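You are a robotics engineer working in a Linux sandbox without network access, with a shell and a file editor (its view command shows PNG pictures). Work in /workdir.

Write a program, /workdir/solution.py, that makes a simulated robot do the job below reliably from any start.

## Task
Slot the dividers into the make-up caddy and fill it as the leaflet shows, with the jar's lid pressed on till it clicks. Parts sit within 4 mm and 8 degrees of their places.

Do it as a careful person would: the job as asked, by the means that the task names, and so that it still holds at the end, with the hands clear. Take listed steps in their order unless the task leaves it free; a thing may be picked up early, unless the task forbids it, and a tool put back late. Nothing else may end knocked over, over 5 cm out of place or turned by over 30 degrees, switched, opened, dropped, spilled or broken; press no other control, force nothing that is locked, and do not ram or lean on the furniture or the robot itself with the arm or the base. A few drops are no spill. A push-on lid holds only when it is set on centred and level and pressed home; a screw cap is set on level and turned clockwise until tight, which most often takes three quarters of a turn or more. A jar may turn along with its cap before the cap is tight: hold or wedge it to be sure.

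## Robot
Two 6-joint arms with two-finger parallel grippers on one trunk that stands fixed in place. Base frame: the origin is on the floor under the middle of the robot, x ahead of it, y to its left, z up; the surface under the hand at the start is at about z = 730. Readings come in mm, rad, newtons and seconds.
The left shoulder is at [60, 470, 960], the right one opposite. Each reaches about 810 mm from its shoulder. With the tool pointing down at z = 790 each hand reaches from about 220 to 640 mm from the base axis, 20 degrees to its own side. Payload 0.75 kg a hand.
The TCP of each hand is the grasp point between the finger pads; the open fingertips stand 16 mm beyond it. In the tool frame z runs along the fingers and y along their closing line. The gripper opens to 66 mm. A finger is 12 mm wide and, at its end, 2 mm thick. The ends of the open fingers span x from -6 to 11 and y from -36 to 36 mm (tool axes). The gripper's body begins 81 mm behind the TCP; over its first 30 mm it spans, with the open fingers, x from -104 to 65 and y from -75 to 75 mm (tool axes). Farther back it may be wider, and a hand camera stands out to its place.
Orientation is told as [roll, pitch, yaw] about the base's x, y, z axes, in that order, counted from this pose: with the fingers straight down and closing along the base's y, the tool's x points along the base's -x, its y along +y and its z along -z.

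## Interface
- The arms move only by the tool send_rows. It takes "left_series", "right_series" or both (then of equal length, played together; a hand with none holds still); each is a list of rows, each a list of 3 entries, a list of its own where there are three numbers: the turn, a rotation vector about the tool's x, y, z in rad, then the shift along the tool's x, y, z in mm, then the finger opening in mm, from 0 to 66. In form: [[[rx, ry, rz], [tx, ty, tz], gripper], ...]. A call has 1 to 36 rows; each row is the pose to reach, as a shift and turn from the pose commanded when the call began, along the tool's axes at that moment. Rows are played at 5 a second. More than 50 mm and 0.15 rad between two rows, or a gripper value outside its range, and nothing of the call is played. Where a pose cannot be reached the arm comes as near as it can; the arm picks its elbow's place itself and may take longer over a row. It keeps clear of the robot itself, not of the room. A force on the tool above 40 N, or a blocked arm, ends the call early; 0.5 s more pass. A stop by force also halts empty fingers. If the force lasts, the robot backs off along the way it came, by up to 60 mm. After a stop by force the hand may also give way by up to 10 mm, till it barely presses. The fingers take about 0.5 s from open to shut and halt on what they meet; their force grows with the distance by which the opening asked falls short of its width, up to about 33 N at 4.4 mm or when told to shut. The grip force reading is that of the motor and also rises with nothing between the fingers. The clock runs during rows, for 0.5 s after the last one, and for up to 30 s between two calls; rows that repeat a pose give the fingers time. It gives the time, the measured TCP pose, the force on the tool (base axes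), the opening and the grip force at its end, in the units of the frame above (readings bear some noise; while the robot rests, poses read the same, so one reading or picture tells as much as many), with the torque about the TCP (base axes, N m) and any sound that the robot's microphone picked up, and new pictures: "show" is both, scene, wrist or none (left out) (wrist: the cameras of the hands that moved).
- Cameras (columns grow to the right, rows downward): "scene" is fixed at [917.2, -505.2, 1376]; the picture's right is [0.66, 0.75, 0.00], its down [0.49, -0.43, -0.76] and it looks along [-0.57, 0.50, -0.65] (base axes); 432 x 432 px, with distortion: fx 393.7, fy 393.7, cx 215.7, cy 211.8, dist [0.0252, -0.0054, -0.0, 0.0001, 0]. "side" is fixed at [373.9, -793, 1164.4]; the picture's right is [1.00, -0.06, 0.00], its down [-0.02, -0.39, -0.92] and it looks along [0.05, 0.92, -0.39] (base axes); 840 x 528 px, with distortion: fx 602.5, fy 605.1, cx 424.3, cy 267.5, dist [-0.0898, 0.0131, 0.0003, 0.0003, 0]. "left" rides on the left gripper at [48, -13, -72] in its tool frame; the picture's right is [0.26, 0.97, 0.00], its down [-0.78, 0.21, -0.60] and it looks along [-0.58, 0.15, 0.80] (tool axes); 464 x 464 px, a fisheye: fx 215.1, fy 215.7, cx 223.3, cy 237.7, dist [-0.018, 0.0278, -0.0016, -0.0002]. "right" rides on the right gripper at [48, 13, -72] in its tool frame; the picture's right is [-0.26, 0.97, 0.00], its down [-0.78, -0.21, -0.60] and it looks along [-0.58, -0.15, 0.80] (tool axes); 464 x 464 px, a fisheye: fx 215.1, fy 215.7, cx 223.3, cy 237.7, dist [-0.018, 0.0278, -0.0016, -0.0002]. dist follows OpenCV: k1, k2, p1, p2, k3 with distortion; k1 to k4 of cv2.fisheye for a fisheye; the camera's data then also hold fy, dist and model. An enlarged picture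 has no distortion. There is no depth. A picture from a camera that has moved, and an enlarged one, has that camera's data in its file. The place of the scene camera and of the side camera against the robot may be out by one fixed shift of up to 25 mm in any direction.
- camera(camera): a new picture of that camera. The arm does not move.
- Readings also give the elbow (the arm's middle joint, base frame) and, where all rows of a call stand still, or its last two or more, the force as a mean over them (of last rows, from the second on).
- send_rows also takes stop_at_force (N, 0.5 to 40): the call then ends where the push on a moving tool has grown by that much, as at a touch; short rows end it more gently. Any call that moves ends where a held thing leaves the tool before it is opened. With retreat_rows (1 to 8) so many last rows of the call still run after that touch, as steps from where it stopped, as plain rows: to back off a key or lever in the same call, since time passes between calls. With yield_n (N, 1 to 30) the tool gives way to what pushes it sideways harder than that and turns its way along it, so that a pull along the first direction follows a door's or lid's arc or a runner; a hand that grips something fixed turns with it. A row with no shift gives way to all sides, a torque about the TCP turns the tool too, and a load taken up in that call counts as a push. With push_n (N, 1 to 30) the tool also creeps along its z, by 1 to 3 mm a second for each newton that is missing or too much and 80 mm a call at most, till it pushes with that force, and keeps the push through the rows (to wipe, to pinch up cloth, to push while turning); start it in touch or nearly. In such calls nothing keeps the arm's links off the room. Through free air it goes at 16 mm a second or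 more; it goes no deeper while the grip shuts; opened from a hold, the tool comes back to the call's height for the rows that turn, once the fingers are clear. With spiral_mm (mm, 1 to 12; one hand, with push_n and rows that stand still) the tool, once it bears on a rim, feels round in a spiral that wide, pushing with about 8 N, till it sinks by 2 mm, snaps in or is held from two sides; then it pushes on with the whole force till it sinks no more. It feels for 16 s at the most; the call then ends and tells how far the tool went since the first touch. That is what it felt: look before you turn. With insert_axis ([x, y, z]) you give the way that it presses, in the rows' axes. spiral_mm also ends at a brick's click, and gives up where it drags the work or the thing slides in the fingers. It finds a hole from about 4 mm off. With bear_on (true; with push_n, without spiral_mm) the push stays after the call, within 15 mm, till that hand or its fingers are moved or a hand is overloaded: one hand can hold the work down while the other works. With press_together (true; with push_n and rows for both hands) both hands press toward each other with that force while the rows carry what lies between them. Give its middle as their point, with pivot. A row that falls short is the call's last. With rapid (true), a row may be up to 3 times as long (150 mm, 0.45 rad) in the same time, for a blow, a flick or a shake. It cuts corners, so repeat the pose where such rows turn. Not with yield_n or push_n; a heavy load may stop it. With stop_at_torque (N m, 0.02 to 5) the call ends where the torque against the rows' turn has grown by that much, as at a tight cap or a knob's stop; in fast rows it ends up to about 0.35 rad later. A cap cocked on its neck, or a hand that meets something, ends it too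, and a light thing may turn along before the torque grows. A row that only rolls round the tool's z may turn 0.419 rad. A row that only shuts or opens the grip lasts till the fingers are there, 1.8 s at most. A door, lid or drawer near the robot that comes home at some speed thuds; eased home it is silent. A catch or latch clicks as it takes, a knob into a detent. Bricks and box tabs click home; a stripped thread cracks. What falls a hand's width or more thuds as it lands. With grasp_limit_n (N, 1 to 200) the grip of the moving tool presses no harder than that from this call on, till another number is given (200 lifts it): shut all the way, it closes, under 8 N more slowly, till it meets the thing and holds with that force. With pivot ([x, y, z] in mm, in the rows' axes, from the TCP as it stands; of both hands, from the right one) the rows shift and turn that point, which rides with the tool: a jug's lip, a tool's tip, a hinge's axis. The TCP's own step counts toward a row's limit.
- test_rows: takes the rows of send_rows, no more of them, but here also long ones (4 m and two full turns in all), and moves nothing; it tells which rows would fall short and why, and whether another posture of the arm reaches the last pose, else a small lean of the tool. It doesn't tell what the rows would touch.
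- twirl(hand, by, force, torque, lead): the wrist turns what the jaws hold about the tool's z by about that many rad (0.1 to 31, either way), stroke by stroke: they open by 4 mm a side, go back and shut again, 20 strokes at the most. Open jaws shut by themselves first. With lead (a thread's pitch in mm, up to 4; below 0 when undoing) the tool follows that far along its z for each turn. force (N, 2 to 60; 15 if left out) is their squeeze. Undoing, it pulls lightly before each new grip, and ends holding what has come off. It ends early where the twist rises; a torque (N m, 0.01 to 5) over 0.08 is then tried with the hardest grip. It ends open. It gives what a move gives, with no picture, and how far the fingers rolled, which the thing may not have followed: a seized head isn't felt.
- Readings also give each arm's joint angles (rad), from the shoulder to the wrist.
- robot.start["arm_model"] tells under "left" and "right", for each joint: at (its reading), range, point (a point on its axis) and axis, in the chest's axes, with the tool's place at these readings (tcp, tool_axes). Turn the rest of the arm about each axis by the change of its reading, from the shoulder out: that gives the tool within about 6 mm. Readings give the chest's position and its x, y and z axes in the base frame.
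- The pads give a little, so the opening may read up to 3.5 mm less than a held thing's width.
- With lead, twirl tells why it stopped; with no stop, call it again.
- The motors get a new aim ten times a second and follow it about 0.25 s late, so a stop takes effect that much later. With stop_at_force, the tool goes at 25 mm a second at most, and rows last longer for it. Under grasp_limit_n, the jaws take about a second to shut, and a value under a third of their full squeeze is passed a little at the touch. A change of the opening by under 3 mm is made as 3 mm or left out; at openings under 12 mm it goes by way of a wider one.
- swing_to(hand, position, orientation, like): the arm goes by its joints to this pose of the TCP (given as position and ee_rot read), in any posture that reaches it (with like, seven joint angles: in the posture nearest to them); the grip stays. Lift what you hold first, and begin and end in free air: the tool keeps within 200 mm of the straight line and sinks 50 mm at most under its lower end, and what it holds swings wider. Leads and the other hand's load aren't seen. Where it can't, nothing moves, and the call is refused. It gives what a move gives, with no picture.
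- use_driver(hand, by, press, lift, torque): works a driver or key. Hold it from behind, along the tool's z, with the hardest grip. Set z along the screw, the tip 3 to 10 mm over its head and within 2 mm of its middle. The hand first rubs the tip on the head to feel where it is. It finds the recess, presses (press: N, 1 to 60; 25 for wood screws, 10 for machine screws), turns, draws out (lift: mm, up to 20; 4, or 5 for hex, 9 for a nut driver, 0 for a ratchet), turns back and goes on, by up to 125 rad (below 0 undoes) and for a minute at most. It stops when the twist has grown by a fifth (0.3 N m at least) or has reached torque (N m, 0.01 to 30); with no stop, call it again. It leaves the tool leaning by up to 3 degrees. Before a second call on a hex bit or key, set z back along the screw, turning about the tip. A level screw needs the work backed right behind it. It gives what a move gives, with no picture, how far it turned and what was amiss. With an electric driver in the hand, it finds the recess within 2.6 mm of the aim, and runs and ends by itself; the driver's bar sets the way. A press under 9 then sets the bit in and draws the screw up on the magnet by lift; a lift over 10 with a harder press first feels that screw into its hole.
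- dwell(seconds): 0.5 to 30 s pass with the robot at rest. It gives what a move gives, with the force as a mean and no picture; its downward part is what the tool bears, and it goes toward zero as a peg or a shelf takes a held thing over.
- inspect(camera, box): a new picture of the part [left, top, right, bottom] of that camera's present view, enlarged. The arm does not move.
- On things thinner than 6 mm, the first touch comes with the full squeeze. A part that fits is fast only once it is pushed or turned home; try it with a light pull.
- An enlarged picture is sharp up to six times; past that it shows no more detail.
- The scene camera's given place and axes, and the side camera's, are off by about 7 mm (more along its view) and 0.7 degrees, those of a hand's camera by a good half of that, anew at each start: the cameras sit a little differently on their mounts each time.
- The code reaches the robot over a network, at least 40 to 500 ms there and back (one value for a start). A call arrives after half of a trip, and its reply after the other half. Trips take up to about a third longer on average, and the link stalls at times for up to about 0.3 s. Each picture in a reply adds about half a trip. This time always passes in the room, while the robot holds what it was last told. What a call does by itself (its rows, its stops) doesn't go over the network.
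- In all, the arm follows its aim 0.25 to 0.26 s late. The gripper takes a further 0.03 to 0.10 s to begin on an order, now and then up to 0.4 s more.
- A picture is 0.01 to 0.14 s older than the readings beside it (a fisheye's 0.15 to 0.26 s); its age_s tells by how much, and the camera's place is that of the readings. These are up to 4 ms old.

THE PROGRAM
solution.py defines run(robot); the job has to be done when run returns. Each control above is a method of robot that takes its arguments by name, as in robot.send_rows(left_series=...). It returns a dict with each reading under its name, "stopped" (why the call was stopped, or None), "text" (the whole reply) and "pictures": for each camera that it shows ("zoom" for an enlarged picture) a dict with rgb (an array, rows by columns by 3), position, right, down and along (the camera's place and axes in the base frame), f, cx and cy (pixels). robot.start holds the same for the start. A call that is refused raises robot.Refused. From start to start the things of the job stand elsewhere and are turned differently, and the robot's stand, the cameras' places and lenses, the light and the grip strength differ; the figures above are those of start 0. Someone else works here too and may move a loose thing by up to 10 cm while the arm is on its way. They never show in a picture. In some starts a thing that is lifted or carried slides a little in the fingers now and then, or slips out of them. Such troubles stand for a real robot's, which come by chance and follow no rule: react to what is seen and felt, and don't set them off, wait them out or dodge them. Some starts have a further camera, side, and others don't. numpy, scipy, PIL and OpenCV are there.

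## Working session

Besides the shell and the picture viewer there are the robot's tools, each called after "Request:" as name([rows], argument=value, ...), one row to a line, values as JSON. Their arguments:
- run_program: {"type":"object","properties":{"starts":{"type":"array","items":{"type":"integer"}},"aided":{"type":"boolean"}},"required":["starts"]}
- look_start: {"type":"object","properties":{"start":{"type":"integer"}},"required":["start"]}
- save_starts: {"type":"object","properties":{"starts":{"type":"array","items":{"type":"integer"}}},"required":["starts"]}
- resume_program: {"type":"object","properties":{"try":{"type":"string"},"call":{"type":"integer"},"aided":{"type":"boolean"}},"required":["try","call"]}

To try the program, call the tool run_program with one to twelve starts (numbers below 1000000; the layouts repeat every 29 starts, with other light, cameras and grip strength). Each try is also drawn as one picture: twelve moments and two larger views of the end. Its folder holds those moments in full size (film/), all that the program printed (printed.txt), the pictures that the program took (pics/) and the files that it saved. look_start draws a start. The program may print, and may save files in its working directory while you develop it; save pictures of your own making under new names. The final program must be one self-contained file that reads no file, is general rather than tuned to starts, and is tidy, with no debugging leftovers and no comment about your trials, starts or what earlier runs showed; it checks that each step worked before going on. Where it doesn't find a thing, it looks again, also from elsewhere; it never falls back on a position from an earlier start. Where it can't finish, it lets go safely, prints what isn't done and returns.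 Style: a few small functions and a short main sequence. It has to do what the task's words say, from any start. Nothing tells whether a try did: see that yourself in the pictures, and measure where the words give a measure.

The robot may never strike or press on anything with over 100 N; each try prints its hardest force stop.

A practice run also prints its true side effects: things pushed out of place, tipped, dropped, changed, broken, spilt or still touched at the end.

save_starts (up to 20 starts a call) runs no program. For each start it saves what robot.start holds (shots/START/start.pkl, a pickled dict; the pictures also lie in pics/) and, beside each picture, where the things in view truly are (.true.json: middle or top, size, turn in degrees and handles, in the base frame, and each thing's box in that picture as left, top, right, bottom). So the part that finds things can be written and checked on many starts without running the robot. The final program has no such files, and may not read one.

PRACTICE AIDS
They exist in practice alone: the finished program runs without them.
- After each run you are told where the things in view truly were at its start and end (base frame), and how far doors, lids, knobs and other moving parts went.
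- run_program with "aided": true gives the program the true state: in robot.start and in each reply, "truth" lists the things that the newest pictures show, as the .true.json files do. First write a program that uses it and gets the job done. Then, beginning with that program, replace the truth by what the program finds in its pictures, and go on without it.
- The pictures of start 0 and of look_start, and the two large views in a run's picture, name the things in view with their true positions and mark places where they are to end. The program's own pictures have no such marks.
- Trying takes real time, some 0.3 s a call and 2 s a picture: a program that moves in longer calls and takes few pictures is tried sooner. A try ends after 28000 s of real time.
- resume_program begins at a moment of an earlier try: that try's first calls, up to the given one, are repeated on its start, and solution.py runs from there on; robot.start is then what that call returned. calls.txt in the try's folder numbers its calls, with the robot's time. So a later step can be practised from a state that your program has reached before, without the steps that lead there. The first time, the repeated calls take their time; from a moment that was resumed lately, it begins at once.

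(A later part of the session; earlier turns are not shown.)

```bash
cd /workdir && cat src/a_geometry.py src/b_parts.py
```

```text
"""Builds the make-up caddy in the leaflet's order, guided by the two hand cameras.

All poses are 4x4 matrices in mm. The parts' shapes are fitted to the edges in the
pictures; this gives where the parts are and where the hands truly are.
"""
import copy
import itertools
import time
from collections import namedtuple
from contextlib import suppress
from functools import cache, cached_property

import cv2
import numpy as np
from numpy.linalg import norm
from scipy.linalg import block_diag
from scipy.spatial import ConvexHull
from scipy.spatial.transform import Rotation

DEG = np.pi / 180
UP = np.array([0.0, 0.0, 1.0])
DOWN = np.diag([-1.0, 1.0, -1.0, 1.0])
DICE = np.random.default_rng(0)


# ---------------------------------------------------------------- poses

def pose(rot=np.eye(3), at=(0, 0, 0)):
    """One pose, or a stack of them."""
    matrix = np.zeros(np.broadcast_shapes(np.shape(rot)[:-2], np.shape(at)[:-1]) + (4, 4))
    matrix[..., :3, :3], matrix[..., :3, 3], matrix[..., 3, 3] = rot, at, 1
    return matrix


def vector(*parts):
    return np.stack(np.broadcast_arrays(*parts), -1).astype(float)


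def turn(x=0.0, y=0.0, z=0.0):
    angles = vector(x, y, z)
    return pose(Rotation.from_rotvec(angles.reshape(-1, 3)).as_matrix().reshape(angles.shape + (3,)))


def shift(x=0.0, y=0.0, z=0.0):
    return pose(at=vector(x, y, z))


def inverse(matrix):
    return np.linalg.inv(matrix)


def apply(matrix, points):
    origin = matrix[..., None, :3, 3] if np.ndim(points) > 1 else matrix[..., :3, 3]
    return points @ np.swapaxes(matrix[..., :3, :3], -1, -2) + origin


def nudged(matrix, step):
    """The pose after a shift step[:3] and a turn step[3:] about its own origin."""
    return pose((turn(*step.T[3:]) @ matrix)[..., :3, :3], matrix[..., :3, 3] + step[..., :3])


def offset(start, end):
    """The step that nudges start into end."""
    rot = Rotation.from_matrix(end[:3, :3] @ start[:3, :3].T)
    return np.r_[end[:3, 3] - start[:3, 3], rot.as_rotvec()]


def unit(vectors):
    return vectors / (norm(vectors, axis=-1, keepdims=True) + 1e-12)


def spread(mm, degrees, frame=np.eye(4)):
    """The covariance of a pose, from its standard deviations along a frame's axes."""
    axes = np.kron(np.eye(2), frame[:3, :3])
    return axes @ np.diag(np.r_[np.ones(3) * mm, np.ones(3) * degrees * DEG] ** 2) @ axes.T


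# ---------------------------------------------------------------- solids

def along_lines(lines, step):
    """Evenly spaced points on line segments, and the lines' directions there."""
    spans = lines[:, 1] - lines[:, 0]
    counts = np.round(norm(spans, axis=1) / step).astype(int)
    which = np.repeat(np.arange(len(lines)), counts)
    share = (np.arange(len(which)) - (np.cumsum(counts) - counts)[which] + 0.5) / counts[which]
    return lines[which, 0] + share[:, None] * spans[which], unit(spans)[which]


class Block:
    """A convex solid with flat faces."""

    def __init__(self, corners, colour):
        self.corners, self.colour = np.unique(np.array(corners, float), axis=0), colour
        planes = np.unique(ConvexHull(self.corners).equations.round(6), axis=0)
        self.normals, self.levels = planes[:, :3], planes[:, 3]
        on = np.abs(self.corners @ self.normals.T + self.levels) < 0.01
        pairs = itertools.combinations(range(len(on)), 2)
        self.lines = self.corners[[[a, b] for a, b in pairs if (on[a] & on[b]).sum() > 1], :]

    def gap(self, points):
        return (self.normals @ points.T + self.levels[:, None]).max(0)

    def hit(self, eye, rays):
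        """Where rays enter the solid (inf for a miss), and the surface normals there."""
        slope = self.normals @ rays.T + 1e-12
        depth = -(self.normals @ eye + self.levels)[:, None] / slope
        entries = np.where(slope < 0, depth, -np.inf)
        enter, leave = entries.max(0), np.where(slope > 0, depth, np.inf).min(0)
        return np.where((0 < enter) & (enter < leave), enter, np.inf), self.normals[entries.argmax(0)]

    def outline(self, eye, step):
        return along_lines(self.lines, step)


class Drum:
    """An upright cylinder or cut cone."""

    def __init__(self, r0, z0, r1, z1, colour, x=0.0, y=0.0):
        self.rings, self.colour, self.axis = ((r0, z0), (r1, z1)), colour, np.array([x, y, 0.0])
        self.z0, self.z1, self.taper = z0, z1, (r1 - r0) / (z1 - z0)
        self.waist = r0 - self.taper * z0
        self.corners = np.vstack([self.ring(r, z, np.arange(4) * np.pi / 2) for r, z in self.rings])

    def ring(self, radius, z, angles):
        return self.axis + np.stack([radius * np.cos(angles), radius * np.sin(angles), z + 0 * angles], 1)

    def gap(self, points):
        x, y, z = (points - self.axis).T
        side = (np.hypot(x, y) - self.waist - self.taper * z) / np.hypot(1, self.taper)
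        return np.maximum(side, np.maximum(self.z0 - z, z - self.z1))

    def hit(self, eye, rays):
        eye, (x, y, z) = eye - self.axis, rays.T
        wide = self.waist + self.taper * eye[2]
        a = x * x + y * y - (self.taper * z) ** 2 + 1e-12
        b = eye[0] * x + eye[1] * y - wide * self.taper * z
        root = b * b - a * (eye[0] ** 2 + eye[1] ** 2 - wide ** 2)
        depth = (-b - np.sqrt(np.abs(root))) / a
        level = eye[2] + depth * z
        normals = unit(np.stack([eye[0] + depth * x, eye[1] + depth * y,
                                 -self.taper * (self.waist + self.taper * level)], 1))
        depth[(root < 0) | (depth < 0) | (level < self.z0) | (level > self.z1)] = np.inf
        for (radius, end), facing in zip(self.rings, (-1, 1)):
            if facing * (eye[2] - end) > 0:
                far = (end - eye[2]) / (z + 1e-12)
                on = (far > 0) & (np.hypot(eye[0] + far * x, eye[1] + far * y) < radius)
                depth[on], normals[on] = far[on], facing * UP
        return depth, normals

    def outline(self, eye, step):
        pieces = []
        for radius, z in self.rings:
            angles = np.linspace(0, 2 * np.pi, int(2 * np.pi * radius / step) + 3, endpoint=False)
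            pieces.append((self.ring(radius, z, angles), self.ring(1, 0, angles + np.pi / 2) - self.axis))
        x, y, z = eye - self.axis
        grazing = (self.waist + self.taper * z) / (np.hypot(x, y) + 1e-9)
        if abs(grazing) < 1:
            angles = np.arctan2(y, x) + np.arccos(grazing) * np.array([-1, 1])
            pieces.append(along_lines(np.stack([self.ring(r, z, angles) for r, z in self.rings], 1), step))
        return [np.vstack(part) for part in zip(*pieces)]


def box(xs, ys, zs, colour):
    return Block(list(itertools.product(xs, ys, zs)), colour)


def plate(outline, ys, colour):
    return Block([(x, y, z) for x, z in outline for y in ys], colour)


def lathe(colour, *profile):
    """Drums along a profile of (radius, height) points."""
    return [Drum(*low, *high, colour) for low, high in zip(profile, profile[1:]) if high[1] > low[1]]


class Thing:
    """A rigid body: its solids, where it is believed to be, and how sure that is."""

    clicked, setbacks = False, 0

    def __init__(self, name, solids, at=np.eye(4)):
        self.name, self.solids, self.pose, self.cov = name, solids, at, spread(1, 1)
        corners = np.vstack([solid.corners for solid in solids])
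        self.low, self.high = corners.min(0), corners.max(0)
        self.middle, self.radius = (self.low + self.high) / 2, norm(self.high - self.low) / 2

    def centre(self):
        return apply(self.pose, self.middle)

    def passes(self, share, least):
        """Whether enough of its edges were found. Less is asked after each setback with it."""
        return share > least - 0.07 * self.setbacks

    def moved(self, at, cov=None):
        twin = copy.copy(self)
        twin.pose, twin.cov = at, cov
        return twin

    @cached_property
    def skin(self):
        """Scattered points on the surface in random order, their normals and their colours."""
        found = []
        for eye in self.middle + 3 * self.radius * unit(DICE.normal(size=(40, 3))):
            rays = unit(DICE.uniform(self.low, self.high, (40, 3)) - eye)
            depth, colours, normals, _ = trace([self.moved(pose())], eye, rays)
            found.append(np.stack([eye + depth[:, None] * rays, normals, colours], 1)[depth < np.inf])
        return DICE.permutation(np.vstack(found)).transpose(1, 0, 2)

    @cached_property
    def feelers(self):
        """Points that stand for the thing in tests for collisions."""
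        points = np.vstack([solid.corners for solid in self.solids]
                           + [solid.outline(UP, 4)[0] for solid in self.solids] + [self.skin[0]])
        return points[np.unique(points // (5 + self.radius / 9), axis=0, return_index=True)[1]]

    def corners(self):
        return apply(self.pose, np.array(list(itertools.product(*zip(self.low, self.high)))))


def clearance(points, things, limit=20.0):
    """The least gap between each set of points and any of the things, up to a limit."""
    columns = np.ascontiguousarray(points.reshape(-1, 3).T)
    gaps = np.full(columns.shape[1], limit)
    for thing in things:
        low, high = thing.corners().min(0) - limit, thing.corners().max(0) + limit
        near = np.flatnonzero(((columns > low[:, None]) & (columns < high[:, None])).all(0))
        local = (columns.T[near] - thing.pose[:3, 3]) @ thing.pose[:3, :3]
        for solid in thing.solids if len(near) else ():
            gaps[near] = np.minimum(gaps[near], solid.gap(local))
    return gaps.reshape(points.shape[:-1]).min(-1)


def trace(things, eye, rays):
    """For each ray: the depth, colour, normal and identity of the first solid that it meets."""
    depth, which = np.full(len(rays), np.inf), np.zeros(len(rays), int)
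    colours, normals = np.full(rays.shape, 90.0), np.zeros(rays.shape)
    for thing in things:
        towards = thing.centre() - eye
        clear = towards @ towards - thing.radius ** 2
        near = np.flatnonzero(rays @ towards > np.sqrt(clear)) if clear > 0 else np.arange(len(rays))
        rot = thing.pose[:3, :3]
        local_eye, local_rays = (eye - thing.pose[:3, 3]) @ rot, rays[near] @ rot
        for solid in thing.solids if len(near) else ():
            far, facing = solid.hit(local_eye, local_rays)
            first = far < depth[near]
            hits = near[first]
            depth[hits], colours[hits], which[hits] = far[first], solid.colour, id(solid)
            normals[hits] = facing[first] @ rot.T
    return depth, colours, normals, which


def dropped(thing, poses, ground):
    """The poses, raised or lowered till the thing rests on what is under it."""
    sky = 1e5 * UP
    lines = (apply(poses, thing.feelers) - sky).reshape(-1, 3)
    free = np.minimum(trace(ground, sky, unit(lines))[0] - norm(lines, axis=1), 1000)
    return shift(z=-free.reshape(poses.shape[:-2] + (-1,)).min(-1)) @ poses


# ---------------------------------------------------------------- the kit

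PURPLE, BEECH, PINE, WALNUT = (172, 149, 186), (240, 200, 150), (240, 195, 130), (160, 100, 68)
WHITE, BLACK, GREY, GOLD, RED = (255, 245, 248), (28, 24, 26), (112, 105, 100), (210, 140, 50), (220, 55, 45)
MINT, TEAL, YELLOW, PINK = (188, 215, 196), (80, 192, 198), (250, 195, 70), (235, 140, 160)
BLUE, SKY, COPPER, SILVER, OAK = (108, 168, 235), (185, 208, 245), (205, 110, 75), (235, 226, 232), (215, 150, 95)
LID = np.array([(28, 0), (28, 11.5), (26.5, 13), (9, 13), (9, 25), (7, 27)])
JAR = lathe(WHITE, (25.5, 0), (27, 1.5), (27, 24)) + lathe(SKY, (27, 24), (27, 48)) + lathe(WHITE, (27, 48), (27, 52))
WELLS = [(14.5, 14.5), (-14.5, 14.5), (14.5, -14.5), (-14.5, -14.5)]

SHAPES = {
    "table": [box((-700, 700), (-200, 560), (-40, -10), BEECH)],
    "trunk": [box((-200, 178), (-610, 610), (775, 833), (60, 60, 60))],
    "board": [box((-360, 360), (-160, 160), (-10, -0.2), BEECH), box((-358, 358), (-158, 158), (-0.2, 0), PURPLE)],
    "socket": [Drum(14, 0, 14, 35, OAK, 325, 115)],
    "rack": [box((x + 3.2 * s, x + 9 * s), (y - 8, y + 8), (0, 12), OAK)
             for x in (-218, -268, -318) for y in (-55, 55) for s in (-1, 1)],
    "leaflet": [Block([(x, y + d, z) for x in (-210, 210) for y, z in ((0, 0), (140, 263)) for d in (0, 3)], WHITE)],
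    "tray": [box((-112, 112), (-68, 68), (0, 6), (245, 210, 148))]
    + [box((-120, 120), (68 * s, 76 * s), (0, 32), PINE) for s in (-1, 1)]
    + [box((112 * s, 120 * s), (-68, 68), (0, 32), PINE) for s in (-1, 1)],
    "short divider": [box((-71, 71), (-2.5, 2.5), (0, 18), WALNUT)]
    + [box((3.5 * s, 71 * s), (-2.5, 2.5), (18, 36), WALNUT) for s in (-1, 1)],
    "handle divider": [box(xs, (-3, 3), (0, 18), WALNUT) for xs in ((-115, -41), (-35, 35), (41, 115))]
    + [box((-115, 115), (-3, 3), (18, 36), WALNUT),
       plate([(-60, 36), (60, 36), (46, 62), (-46, 62)], (-3, 3), WALNUT),
       plate([(-46, 82), (46, 82), (46, 90), (40, 96), (-40, 96), (-46, 90)], (-3, 3), WALNUT)]
    + [box((34 * s, 46 * s), (-3, 3), (62, 82), WALNUT) for s in (-1, 1)],
    "cotton pad jar": JAR + lathe(WHITE, (24.9, 52), (24.9, 58)) + lathe((218, 210, 210), (21.9, 58), (21.9, 58.05)),
    "toner bottle": lathe(TEAL, (25.5, 0), (27, 1.5), (27, 88), (13, 98)) + lathe(WHITE, (13, 98), (13, 116.5), (11.5, 118)),
    "brush stand": lathe((150, 180, 155), (27, 0), (28, 1), (28, 53), (25, 56)) + lathe(MINT, (25, 56), (25, 56.05))
    + lathe((40, 65, 45), (7, 56), (7, 56.1)),
    "jar lid": lathe(BLUE, *LID),
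    "closed jar": JAR + lathe(BLUE, *LID + (0, 52.5)),
    "blusher brush": lathe(PINK, (6, 0), (6, 78)) + lathe(COPPER, (6.2, 78), (7.4, 100))
    + lathe((130, 80, 55), (7.4, 100), (13, 118), (10.5, 130), (5, 135)),
    "cold cream jar": lathe(PINK, (25, 0), (27.2, 2), (27.2, 42)) + lathe(SILVER, (27.5, 42), (27.5, 56), (25.5, 58)),
    "cologne bottle": lathe(YELLOW, (23.5, 0), (26, 2.5), (26, 14)) + lathe(WHITE, (26, 14), (26, 40.3))
    + lathe(YELLOW, (26, 40.3), (26, 49.5), (20.5, 57.5), (8.5, 60), (8.5, 63)) + lathe(BLACK, (13, 62.5), (13, 82), (11, 84)),
    "lipstick holder": [box((-29, 29), (-29, 29), (0, 52), WHITE)]
    + [Drum(10.7, 52, 10.7, 52.05, GREY, x, y) for x, y in WELLS],
    "gold lipstick": lathe(BLACK, (10, 0), (10, 30)) + lathe(RED, (10, 30), (10, 34))
    + lathe(GOLD, (10, 34), (10, 68.5), (8.5, 70)),
}
STABLE = [name for name in SHAPES if "divider" not in name and name != "blusher brush"]


def spins(name):
    """The turns about its own axis that leave a thing's shape the same."""
    count = {"leaflet": 1, "tray": 2, "short divider": 2, "handle divider": 2, "lipstick holder": 4}.get(name, 48)
    return turn(z=np.arange(count) * 2 * np.pi / count)


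def fingers(opening):
    """The pointed ends of both fingers, in the tool frame."""
    corners = [*itertools.product((-1.7, 8.2), (0.2, 2), [15.9]), *itertools.product((-19, 18.3), (4.8, 23.3), [-34])]
    return [Block([(x, s * (y + opening / 2), z) for x, y, z in corners], BLACK) for s in (-1, 1)]


def palm(opening, side):
    """The rest of the gripper, in the tool frame."""
    knuckle = [(-21, -33), (20, -33), (26, -42), (26, -52), (19, -70), (-21, -70), (-29, -52), (-29, -42)]
    return [plate(knuckle, (s * (opening / 2 + 5), s * (opening / 2 + 29)), BLACK) for s in (-1, 1)] + [
        box((-28, 28), (-76, 76), (-97, -70), BLACK), box((-36, 26), (-26, 26), (-215, -97), BLACK),
        plate([(-36, -105), (-36, -135), (-75, -135), (-115, -114), (-104, -92)], (-22, 22), BLACK),
        box((28, 65), (side * -26, 0), (-94, -69), BLACK)]
```

```bash
cd /workdir && cat src/c_vision.py src/d_search.py
```

```text
# ---------------------------------------------------------------- fitting shapes to pictures

TONES = np.array([[0.2, 0.35, 0.1], [0.8, -0.8, 0.0], [0.4, 0.4, -0.8]], np.float32)
SHADOWS = (0.68, 1, 1.47)
Match = namedtuple("Match", "share count cov")


def shaded(colours, normals):
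    return colours * (0.62 + 0.38 * normals[..., 2:])


def brightened(rgb):
    gain = 225 / max(np.percentile(rgb[::4, ::4], 99), 10)
    return rgb if gain < 1.2 else cv2.bilateralFilter(cv2.convertScaleAbs(rgb, alpha=gain), 7, 9 * gain, 2)


class View:
    """A picture, its lens, the camera's believed pose, and the things that ride in the camera's frame."""

    def __init__(self, picture, at, cov, riders=()):
        self.rgb, self.pose, self.cov, self.riders = brightened(picture["rgb"]), at, cov, riders
        self.focal = np.array([picture["f"], picture.get("fy", picture["f"])])
        self.middle = np.array([picture["cx"], picture["cy"]]) - 0.5
        self.fisheye = picture.get("model") == "fisheye"
        self.angles = np.linspace(0, 1.45, 3000)
        self.radii = np.tan(self.angles)
        if self.fisheye:
            self.radii = self.angles * np.polyval([*picture["dist"][::-1], 1], self.angles ** 2)

    def project(self, points):
        local = (points - self.pose[:3, 3]) @ self.pose[:3, :3]
        off = np.hypot(local[..., 0], local[..., 1]) + 1e-9
        radius = np.interp(np.arctan2(off, local[..., 2]), self.angles, self.radii)
        return self.middle + self.focal * local[..., :2] * (radius / off)[..., None]

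    def rays(self, pixels):
        flat = (pixels - self.middle) / self.focal
        angle = np.interp(norm(flat, axis=-1, keepdims=True), self.radii, self.angles)
        return np.concatenate([unit(flat) * np.sin(angle), np.cos(angle)], -1) @ self.pose[:3, :3].T

    def shows(self, pixels, margin=4):
        size = np.array(self.rgb.shape[1::-1])
        inside = ((pixels > margin) & (pixels < size - 1 - margin)).all(-1)
        return inside & (norm(pixels - self.middle, axis=-1) < 1.12 * self.focal[0] - margin) if self.fisheye else inside

    def sample(self, image, pixels):
        return cv2.remap(image, pixels.astype(np.float32), None, cv2.INTER_LINEAR, borderMode=cv2.BORDER_REPLICATE)

    def expect(self, things, pixels):
        """The depth, shaded colour and solid that each pixel should show."""
        things = things + [rider.moved(self.pose @ rider.pose) for rider in self.riders]
        depth, colours, normals, which = trace(things, self.pose[:3, 3], self.rays(pixels.reshape(-1, 2)))
        return depth, shaded(colours, normals), which


class Edges:
    """The edges that some things should show in a view, and the picture's contrast across each."""

    def __init__(self, view, things, others, reach):
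        eye, pieces = view.pose[:3, 3], []
        for index, thing in enumerate(things):
            local_eye = apply(inverse(thing.pose), eye)
            step = max(5 * norm(local_eye - thing.middle) / view.focal[0], thing.radius / 25)
            for solid in thing.solids:
                local, tangents = solid.outline(local_eye, step)
                pieces.append((local, apply(thing.pose, local), tangents @ thing.pose[:3, :3].T,
                               np.full(len(local), index), np.full(len(local), id(solid))))
        local, points, tangents, owner, solid = (np.concatenate(part) for part in zip(*pieces))
        pixels = view.project(points)
        across = unit(view.project(points + 0.2 * tangents) - pixels)[:, ::-1] * (1, -1)
        keep = np.flatnonzero(view.shows(pixels))
        probes = pixels[keep] + np.array([0, -0.8, 0.8])[:, None, None] * across[keep]
        depth, colour, which = view.expect(things + others, probes)
        colour, which = colour.reshape(3, -1, 3), which.reshape(3, -1)
        change = (colour[2] - colour[1]) @ TONES.T
        seen = ((depth[:len(keep)] > norm(points[keep] - eye, axis=1) - 1) & (norm(change, axis=1) > 32)
                & (which[1:] == solid[keep]).any(0))
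        keep = keep[seen]
        self.view, self.local, self.owner = view, local[keep], owner[keep]
        self.pixels, self.across = pixels[keep], across[keep]
        self.grain = 0.3 * view.focal[0] / norm(points[keep] - eye, axis=1)
        mirrors = [id(solid) for thing in things for solid in thing.solids if solid.colour == SILVER]
        changes = (colour[2, seen] - np.multiply.outer(SHADOWS, colour[1, seen])) @ TONES.T
        self.find_peaks(unit(changes), np.isin(solid[keep], mirrors), reach)

    def find_peaks(self, expected, mirrored, reach):
        """Finds, across each edge, the colour steps of the expected kind; on bare metal, of any kind."""
        steps = np.arange(-reach - 2, reach + 2.1, 0.5)
        self.places, self.strength = np.zeros((2, len(mirrored), len(steps) - 6))
        if not len(mirrored):
            return
        spots = self.pixels[:, None] + steps[:, None] * self.across[:, None]
        along, image = self.across[:, None, ::-1] * (1, -1), self.view.rgb.astype(np.float32)
        profile = sum(self.view.sample(image, spots + k * along) for k in (-1.2, 0, 1.2)) @ TONES.T / 3
        slope = (profile[:, 4:] + profile[:, 3:-1] - profile[:, 1:-3] - profile[:, :-4]) / 2
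        size = norm(slope, axis=2)
        alike = np.where(mirrored[:, None], 0.7, np.einsum("nsc,knc->kns", unit(slope), expected).max(0)[:, 1:-1])
        before, here, after = size[:, :-2], size[:, 1:-1], size[:, 2:]
        peak = (here > before) & (here >= after) & (here > 7) & (alike > 0.1) & self.view.shows(spots[:, 3:-3], 2)
        self.places = steps[3:-3] + 0.25 * peak * (after - before) / np.maximum(2 * here - before - after, 1e-6)
        self.strength = peak * (0.3 + 0.7 * alike) * here / (here + 25)

    def match(self, things, blur):
        """The edges' world points, how many pixels each is off its best peak, and that peak's weight."""
        poses = np.array([thing.pose for thing in things])[self.owner]
        points = np.einsum("nij,nj->ni", poses[:, :3, :3], self.local) + poses[:, :3, 3]
        misses = self.places - ((self.view.project(points) - self.pixels) * self.across).sum(1)[:, None]
        weights = self.strength * np.exp(-0.5 * (misses / np.hypot(blur, self.grain)[:, None]) ** 2)
        best = np.arange(len(points)), weights.argmax(1)
        return points, misses[best], weights[best]

    def equations(self, things, blur):
        """How each edge's miss changes with its thing's pose and with the camera's."""
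        points, misses, weights = self.match(things, blur)
        moved = self.view.project(points[:, None] + 0.1 * np.eye(3)) - self.view.project(points)[:, None]
        slope = 10 * np.einsum("nkc,nc->nk", moved, self.across)
        origins = np.array([thing.pose[:3, 3] for thing in things])[self.owner]
        by_thing = np.hstack([slope, np.cross(points - origins, slope)])
        by_camera = -np.hstack([slope, np.cross(points - self.view.pose[:3, 3], slope)])
        return by_thing, by_camera, misses, weights


def fit(views, things, others, blurs=(6, 2.5, 1.2)):
    """Moves cameras and things, within their covariances, till the edges agree with the pictures.

    Returns for each of them the share of its edges that were found, their number, and its new covariance.
    """
    bodies = things + views
    believed, size = [body.pose for body in bodies], 6 * len(bodies)
    prior = np.zeros((size, size))
    for i, body in enumerate(bodies):
        prior[6 * i:6 * i + 6, 6 * i:6 * i + 6] = inverse(body.cov)
    for blur in blurs:
        all_edges = [Edges(view, things, others, np.ceil(2.5 * blur)) for view in views]
        for shrink in (1, 0.85, 0.7, 0.6):
            info = prior.copy()
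            pull = prior @ np.concatenate([offset(body.pose, at) for body, at in zip(bodies, believed)])
            for i, edges in enumerate(all_edges):
                by_thing, by_camera, misses, weights = edges.equations(things, blur * shrink)
                rows = np.zeros((len(misses), len(bodies), 6))
                rows[np.arange(len(misses)), edges.owner], rows[:, len(things) + i] = by_thing, by_camera
                rows, weights = rows.reshape(-1, size), weights / np.hypot(blur * shrink, edges.grain) ** 2
                info += rows.T @ (rows * weights[:, None])
                pull += rows.T @ (weights * misses)
            for body, step in zip(bodies, np.linalg.solve(info, pull).reshape(-1, 6)):
                body.pose = nudged(body.pose, step)
    found = np.concatenate([edges.match(things, 0.9)[2] > 0.12 for edges in all_edges])
    owners = np.vstack([vector(edges.owner, len(things) + i) for i, edges in enumerate(all_edges)])
    own, cov = [found[(owners == i).any(1)] for i in range(len(bodies))], inverse(info)
    return {body: Match(own[i].sum() / (len(own[i]) + 1), len(own[i]), cov[6 * i:6 * i + 6, 6 * i:6 * i + 6])
            for i, body in enumerate(bodies)}


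# ---------------------------------------------------------------- searching

BOARD_TOP = 740


def camera_pose(picture):
    axes = np.stack([picture["right"], picture["down"], picture["along"]], 1)
    return pose(Rotation.from_matrix(axes).as_matrix(), picture["position"])


def find_board(pictures):
    """The rough pose of the work board: a purple rectangle with wood around it and a wooden tray on it."""
    cell, half = 5, 130
    xs, ys = np.meshgrid(*[cell * np.arange(-half, half + 1)] * 2)
    floor = np.stack([xs, ys, 0 * xs], -1)
    votes = np.zeros(xs.shape, np.float32)
    centre = shift(450, 0, BOARD_TOP)
    for picture in pictures:
        view = View(picture, camera_pose(picture), None)
        pixels = view.project(apply(centre, floor))
        red, green, blue = view.sample(view.rgb, pixels).transpose(2, 0, 1) + 1.0
        purple = (8 * np.log(red * blue / green ** 2) - 0.4).clip(-0.8, 1)
        votes += purple * (view.shows(pixels) & (green > 70))
    pattern = sum(weight * ((np.abs(xs) <= width) & (np.abs(ys - y) <= depth))
                  for weight, width, depth, y in ((-1, 400, 200, 0), (2, 360, 160, 0), (-1.5, 120, 76, 45)))
    options = []
    for heading in np.arange(-140, -39):
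        rotation = cv2.getRotationMatrix2D((half, half), float(heading), 1)
        cover = cv2.filter2D(cv2.warpAffine(votes, rotation, votes.shape), -1, pattern, borderType=cv2.BORDER_CONSTANT)
        options.append((cover.max(), centre @ turn(z=heading * DEG) @ shift(*floor.reshape(-1, 3)[cover.argmax()])))
    return max(options, key=lambda option: option[0])[1]


def tint(colours):
    """Colours in a space where shading matters little."""
    red, green, blue = np.moveaxis(np.float32(colours), -1, 0)
    total = red + green + blue + 75
    return 2 * np.stack([np.arcsinh(13 * (red + blue - 2 * green) / total), np.arcsinh(7 * (red - blue) / total),
                         np.log(total)])


def likeness(seen, expected):
    purple, warm, light = seen - tint(expected)
    return -np.log1p((purple ** 2 + warm ** 2 + (np.abs(light) - 0.4).clip(0) ** 2).clip(max=9))


class Evidence:
    """A view set against what the known things alone would show."""

    def __init__(self, view, known):
        self.view, self.columns = view, len(view.rgb) // 2
        self.pixels = vector(*np.meshgrid(*[2 * np.arange(self.columns)] * 2)).reshape(-1, 2)
        self.depth, expected, _ = view.expect(known, self.pixels)
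        self.depth[~view.shows(self.pixels)] = 0
        self.seen = tint(cv2.blur(view.rgb, (3, 3))[::2, ::2].reshape(-1, 3))
        plain = (self.depth > 0) & (expected.sum(1) > 400)
        if plain.any():
            self.seen -= np.median(self.seen[:, plain] - tint(expected[plain]), 1)[:, None]
        self.usual = np.maximum(likeness(self.seen, expected), np.where(self.depth < np.inf, -9, -1))

    def explain(self, thing):
        depth, expected, _ = self.view.expect([thing], self.pixels)
        front = (depth < self.depth + 1) & (depth < np.inf)
        self.depth[front], self.usual[front] = depth[front], likeness(self.seen[:, front], expected[front]).clip(-0.5)

    def index(self, points):
        """The pixel of each point, and whether the point would be in sight."""
        column, row = np.moveaxis((self.view.project(points) / 2 + 0.5).astype(int).clip(0, self.columns - 1), -1, 0)
        index = row * self.columns + column
        return index, self.depth[index] + 3 > norm(points - self.view.pose[:3, 3], axis=-1)


def support(evidence, thing, poses, count=120, rivals=False):
    """For each pose, how much better the thing would explain the colours. Of rivals, a larger image counts more."""
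    points, normals, colours = thing.skin[:, :count]
    points, normals = apply(poses, points), apply(pose(poses[..., :3, :3]), normals)
    gain = weight = 0
    for one in evidence:
        index, visible = one.index(points)
        lines = (one.view.pose[:3, 3] - points) / 350
        shown = visible * np.einsum("...i,...i", normals, lines).clip(0) / (np.einsum("...i,...i", lines, lines) ** 1.5 + 0.1)
        gain += (shown * (likeness(one.seen[:, index], shaded(colours, normals)) - one.usual[index])).mean(-1)
        weight += shown.mean(-1)
    return gain / (0.15 + (np.mean(weight) if rivals else weight))


def suspects(evidence, thing, ground):
    """Rough poses, upright, tilted and lying, where the views show something unexplained; the likeliest first."""
    grid = vector(*np.meshgrid(np.arange(-560, 561, 8), np.arange(-200, 451, 8), (3, thing.middle[2]))).reshape(-1, 2, 3)
    odd = seen = 0
    for one in evidence:
        index, visible = one.index(grid)
        odd, seen = odd + visible * one.usual[index].clip(-1.2), seen + visible
    places = grid[np.argsort((odd / (seen + 0.7)).min(1))[:int(450 + 5 * thing.radius)], 0]
    places[:, 2] = 1e7 - trace(ground, 1e7 * UP, unit(places - 1e7 * UP))[0].clip(max=1e7 + 10)
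    found = []
    for lean, count in ((0, 3), (np.pi / 2, 5))[:1 if thing.name in ("leaflet", "tray") else 2]:
        poses = turn(z=DICE.uniform(0, 2 * np.pi, (count, len(places)))) @ turn(x=lean) @ shift(*-thing.middle)
        poses = (shift(*places.T) @ shift(z=thing.high[1] if lean else thing.middle[2]) @ poses).reshape(-1, 4, 4)
        scores, middles = support(evidence, thing, poses, 24) + 0.15 * (lean == 0), apply(poses, thing.middle)
        for _ in range(4):
            best = scores.argmax()
            found += [(scores[best] - 0.1 * (lean == 0), poses[best], 0.2)] + [(scores[best], poses[best], 0)] * (lean == 0)
            scores[norm(middles - middles[best], axis=1) < 25] = -9
    return [entry[1:] for entry in sorted(found, key=lambda entry: -entry[0])]


def improve(evidence, thing, wobble, ground):
    """Shakes a resting thing's pose till it explains the colours best."""
    poses = np.array([thing.pose @ shift(*thing.middle)] * 6)
    sizes = np.array([thing.radius / 5, thing.radius / 5, 0, wobble, wobble, 0.4])
    for scale in 0.75 ** np.arange(6):
        poses = nudged(np.repeat(poses, 12, 0), DICE.normal(0, scale, (72, 6)) * sizes)
        resting = dropped(thing, poses @ shift(*-thing.middle), ground)
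        scores = support(evidence, thing, resting, 80 + int(thing.radius), True) - apply(resting, thing.middle)[:, 2] / 80
        poses = poses[np.argsort(-scores)[:6]]
    thing.pose = dropped(thing, poses[0] @ shift(*-thing.middle), ground)


def tilt(at):
    return np.arccos(np.clip(at[2, 2], -1, 1))


def upright(at):
    return pose(at=at[:3, 3]) @ turn(z=np.arctan2(at[1, 0], at[0, 0]))


def settled(thing, ground):
    """The pose near its own in which a thing's middle rests lowest."""
    leans = vector(0, 0, 0, *np.mgrid[-12:13:2, -12:13:2].reshape(2, -1), 0)
    poses = dropped(thing, nudged(thing.pose, leans * DEG), ground)
    return poses[(apply(poses, thing.middle)[:, 2] + norm(leans, axis=1) / 40).argmin()]


def stood_up(thing):
    """The pose in which a lying, stocky thing would fill much the same room standing."""
    x_up = max(thing.pose @ spins(thing.name), key=lambda at: at[2, 0])
    return x_up @ shift(*thing.middle) @ turn(y=np.pi / 2) @ shift(*-thing.middle)


def refine(views, thing, known):
    """Fits a resting thing to its edges, as it is and once it has settled. Returns the share of them that was found."""
    slack, blurs, options = thing.radius / 8, np.geomspace(3 + thing.radius / 20, 1.2, 4), []
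    if tilt(thing.pose) > 0.01:
        thing.cov = spread(slack, 8)
        share = fit(views, [thing], known, blurs)[thing].share
        options.append((share - 0.02 * (1 + norm(dropped(thing, thing.pose, known) - thing.pose)), thing.pose))
        thing.pose, thing.cov = settled(thing, known), spread((slack, slack, 0.3), (1, 1, 8))
    if tilt(thing.pose) < 5 * DEG:
        thing.pose, thing.cov = dropped(thing, upright(thing.pose), known), spread((slack, slack, 0.05), (0.05, 0.05, 8))
    options.append((fit(views, [thing], known, blurs)[thing].share, thing.pose))
    share, thing.pose = max(options, key=lambda option: option[0])
    return share


def plausible(thing, known):
    """Whether a thing can rest like that: outside the others, and aslant only on uneven ground."""
    nearby = shift(x=[0, 25, -25, 0, 0], y=[0, 0, 0, 25, -25]) @ thing.pose
    rises = dropped(thing, nearby, known)[:, 2, 3] - thing.pose[2, 3]
    propped = np.ptp(rises) > 3 or abs(np.sin(2 * tilt(thing.pose))) < 0.2
    return propped and tilt(thing.pose) < 2 and rises[0] > -7 and clearance(apply(thing.pose, thing.feelers), known) > -6


def find(evidence, thing, known):
    """The pose where a thing's colours and edges are seen best, and how good that is."""
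    best, merit = None, 0
    for at, wobble in suspects(evidence, thing, known)[:7]:
        twin = thing.moved(at)
        nearest = sorted(evidence, key=lambda one: norm(one.view.pose[:3, 3] - at[:3, 3])
                         - 500 * one.index(twin.centre())[1])[:4 + int(thing.radius / 35)]
        improve(nearest, twin, wobble, known)
        ambiguous = np.ptp(thing.high - thing.low) < 8 and tilt(twin.pose) > 1
        twins = [twin, twin.moved(stood_up(twin))] if ambiguous else [twin]
        shares = {twin: refine([one.view for one in nearest], twin, known) for twin in twins}
        twin, share = max(shares.items(), key=lambda option: option[1] - 0.06 * tilt(option[0].pose))
        colours = support(evidence, twin, twin.pose)
        if share + 0.15 * colours > merit and colours > -0.1 and plausible(twin, known):
            best, merit = twin.pose, share + 0.15 * colours
            if share > (0.85 if tilt(best) else 0.72):
                break
    return best, merit


def search(views, things, known):
    """Looks for things anywhere on the table, and settles the clear cases first. Returns those that it found."""
    evidence, found = [Evidence(view, known) for view in views], []
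    for need, thing in itertools.product((0.85, 0.7), things):
        at, merit = (None, 0) if thing in found else find(evidence, thing, known + found)
        if merit > need or merit > 0.76 and tilt(at) == 0:
            thing.pose = max(at @ spins(thing.name), key=lambda spun: spun[0, 0])
            found.append(thing)
            for one in evidence:
                one.explain(thing)
    return found


def check(views, thing, at, known):
    """How well the views show a thing at a pose."""
    twin = thing.moved(at, spread(0.5, 0.5))
    return fit(views, [twin], known, (2, 1.2))[twin]
```

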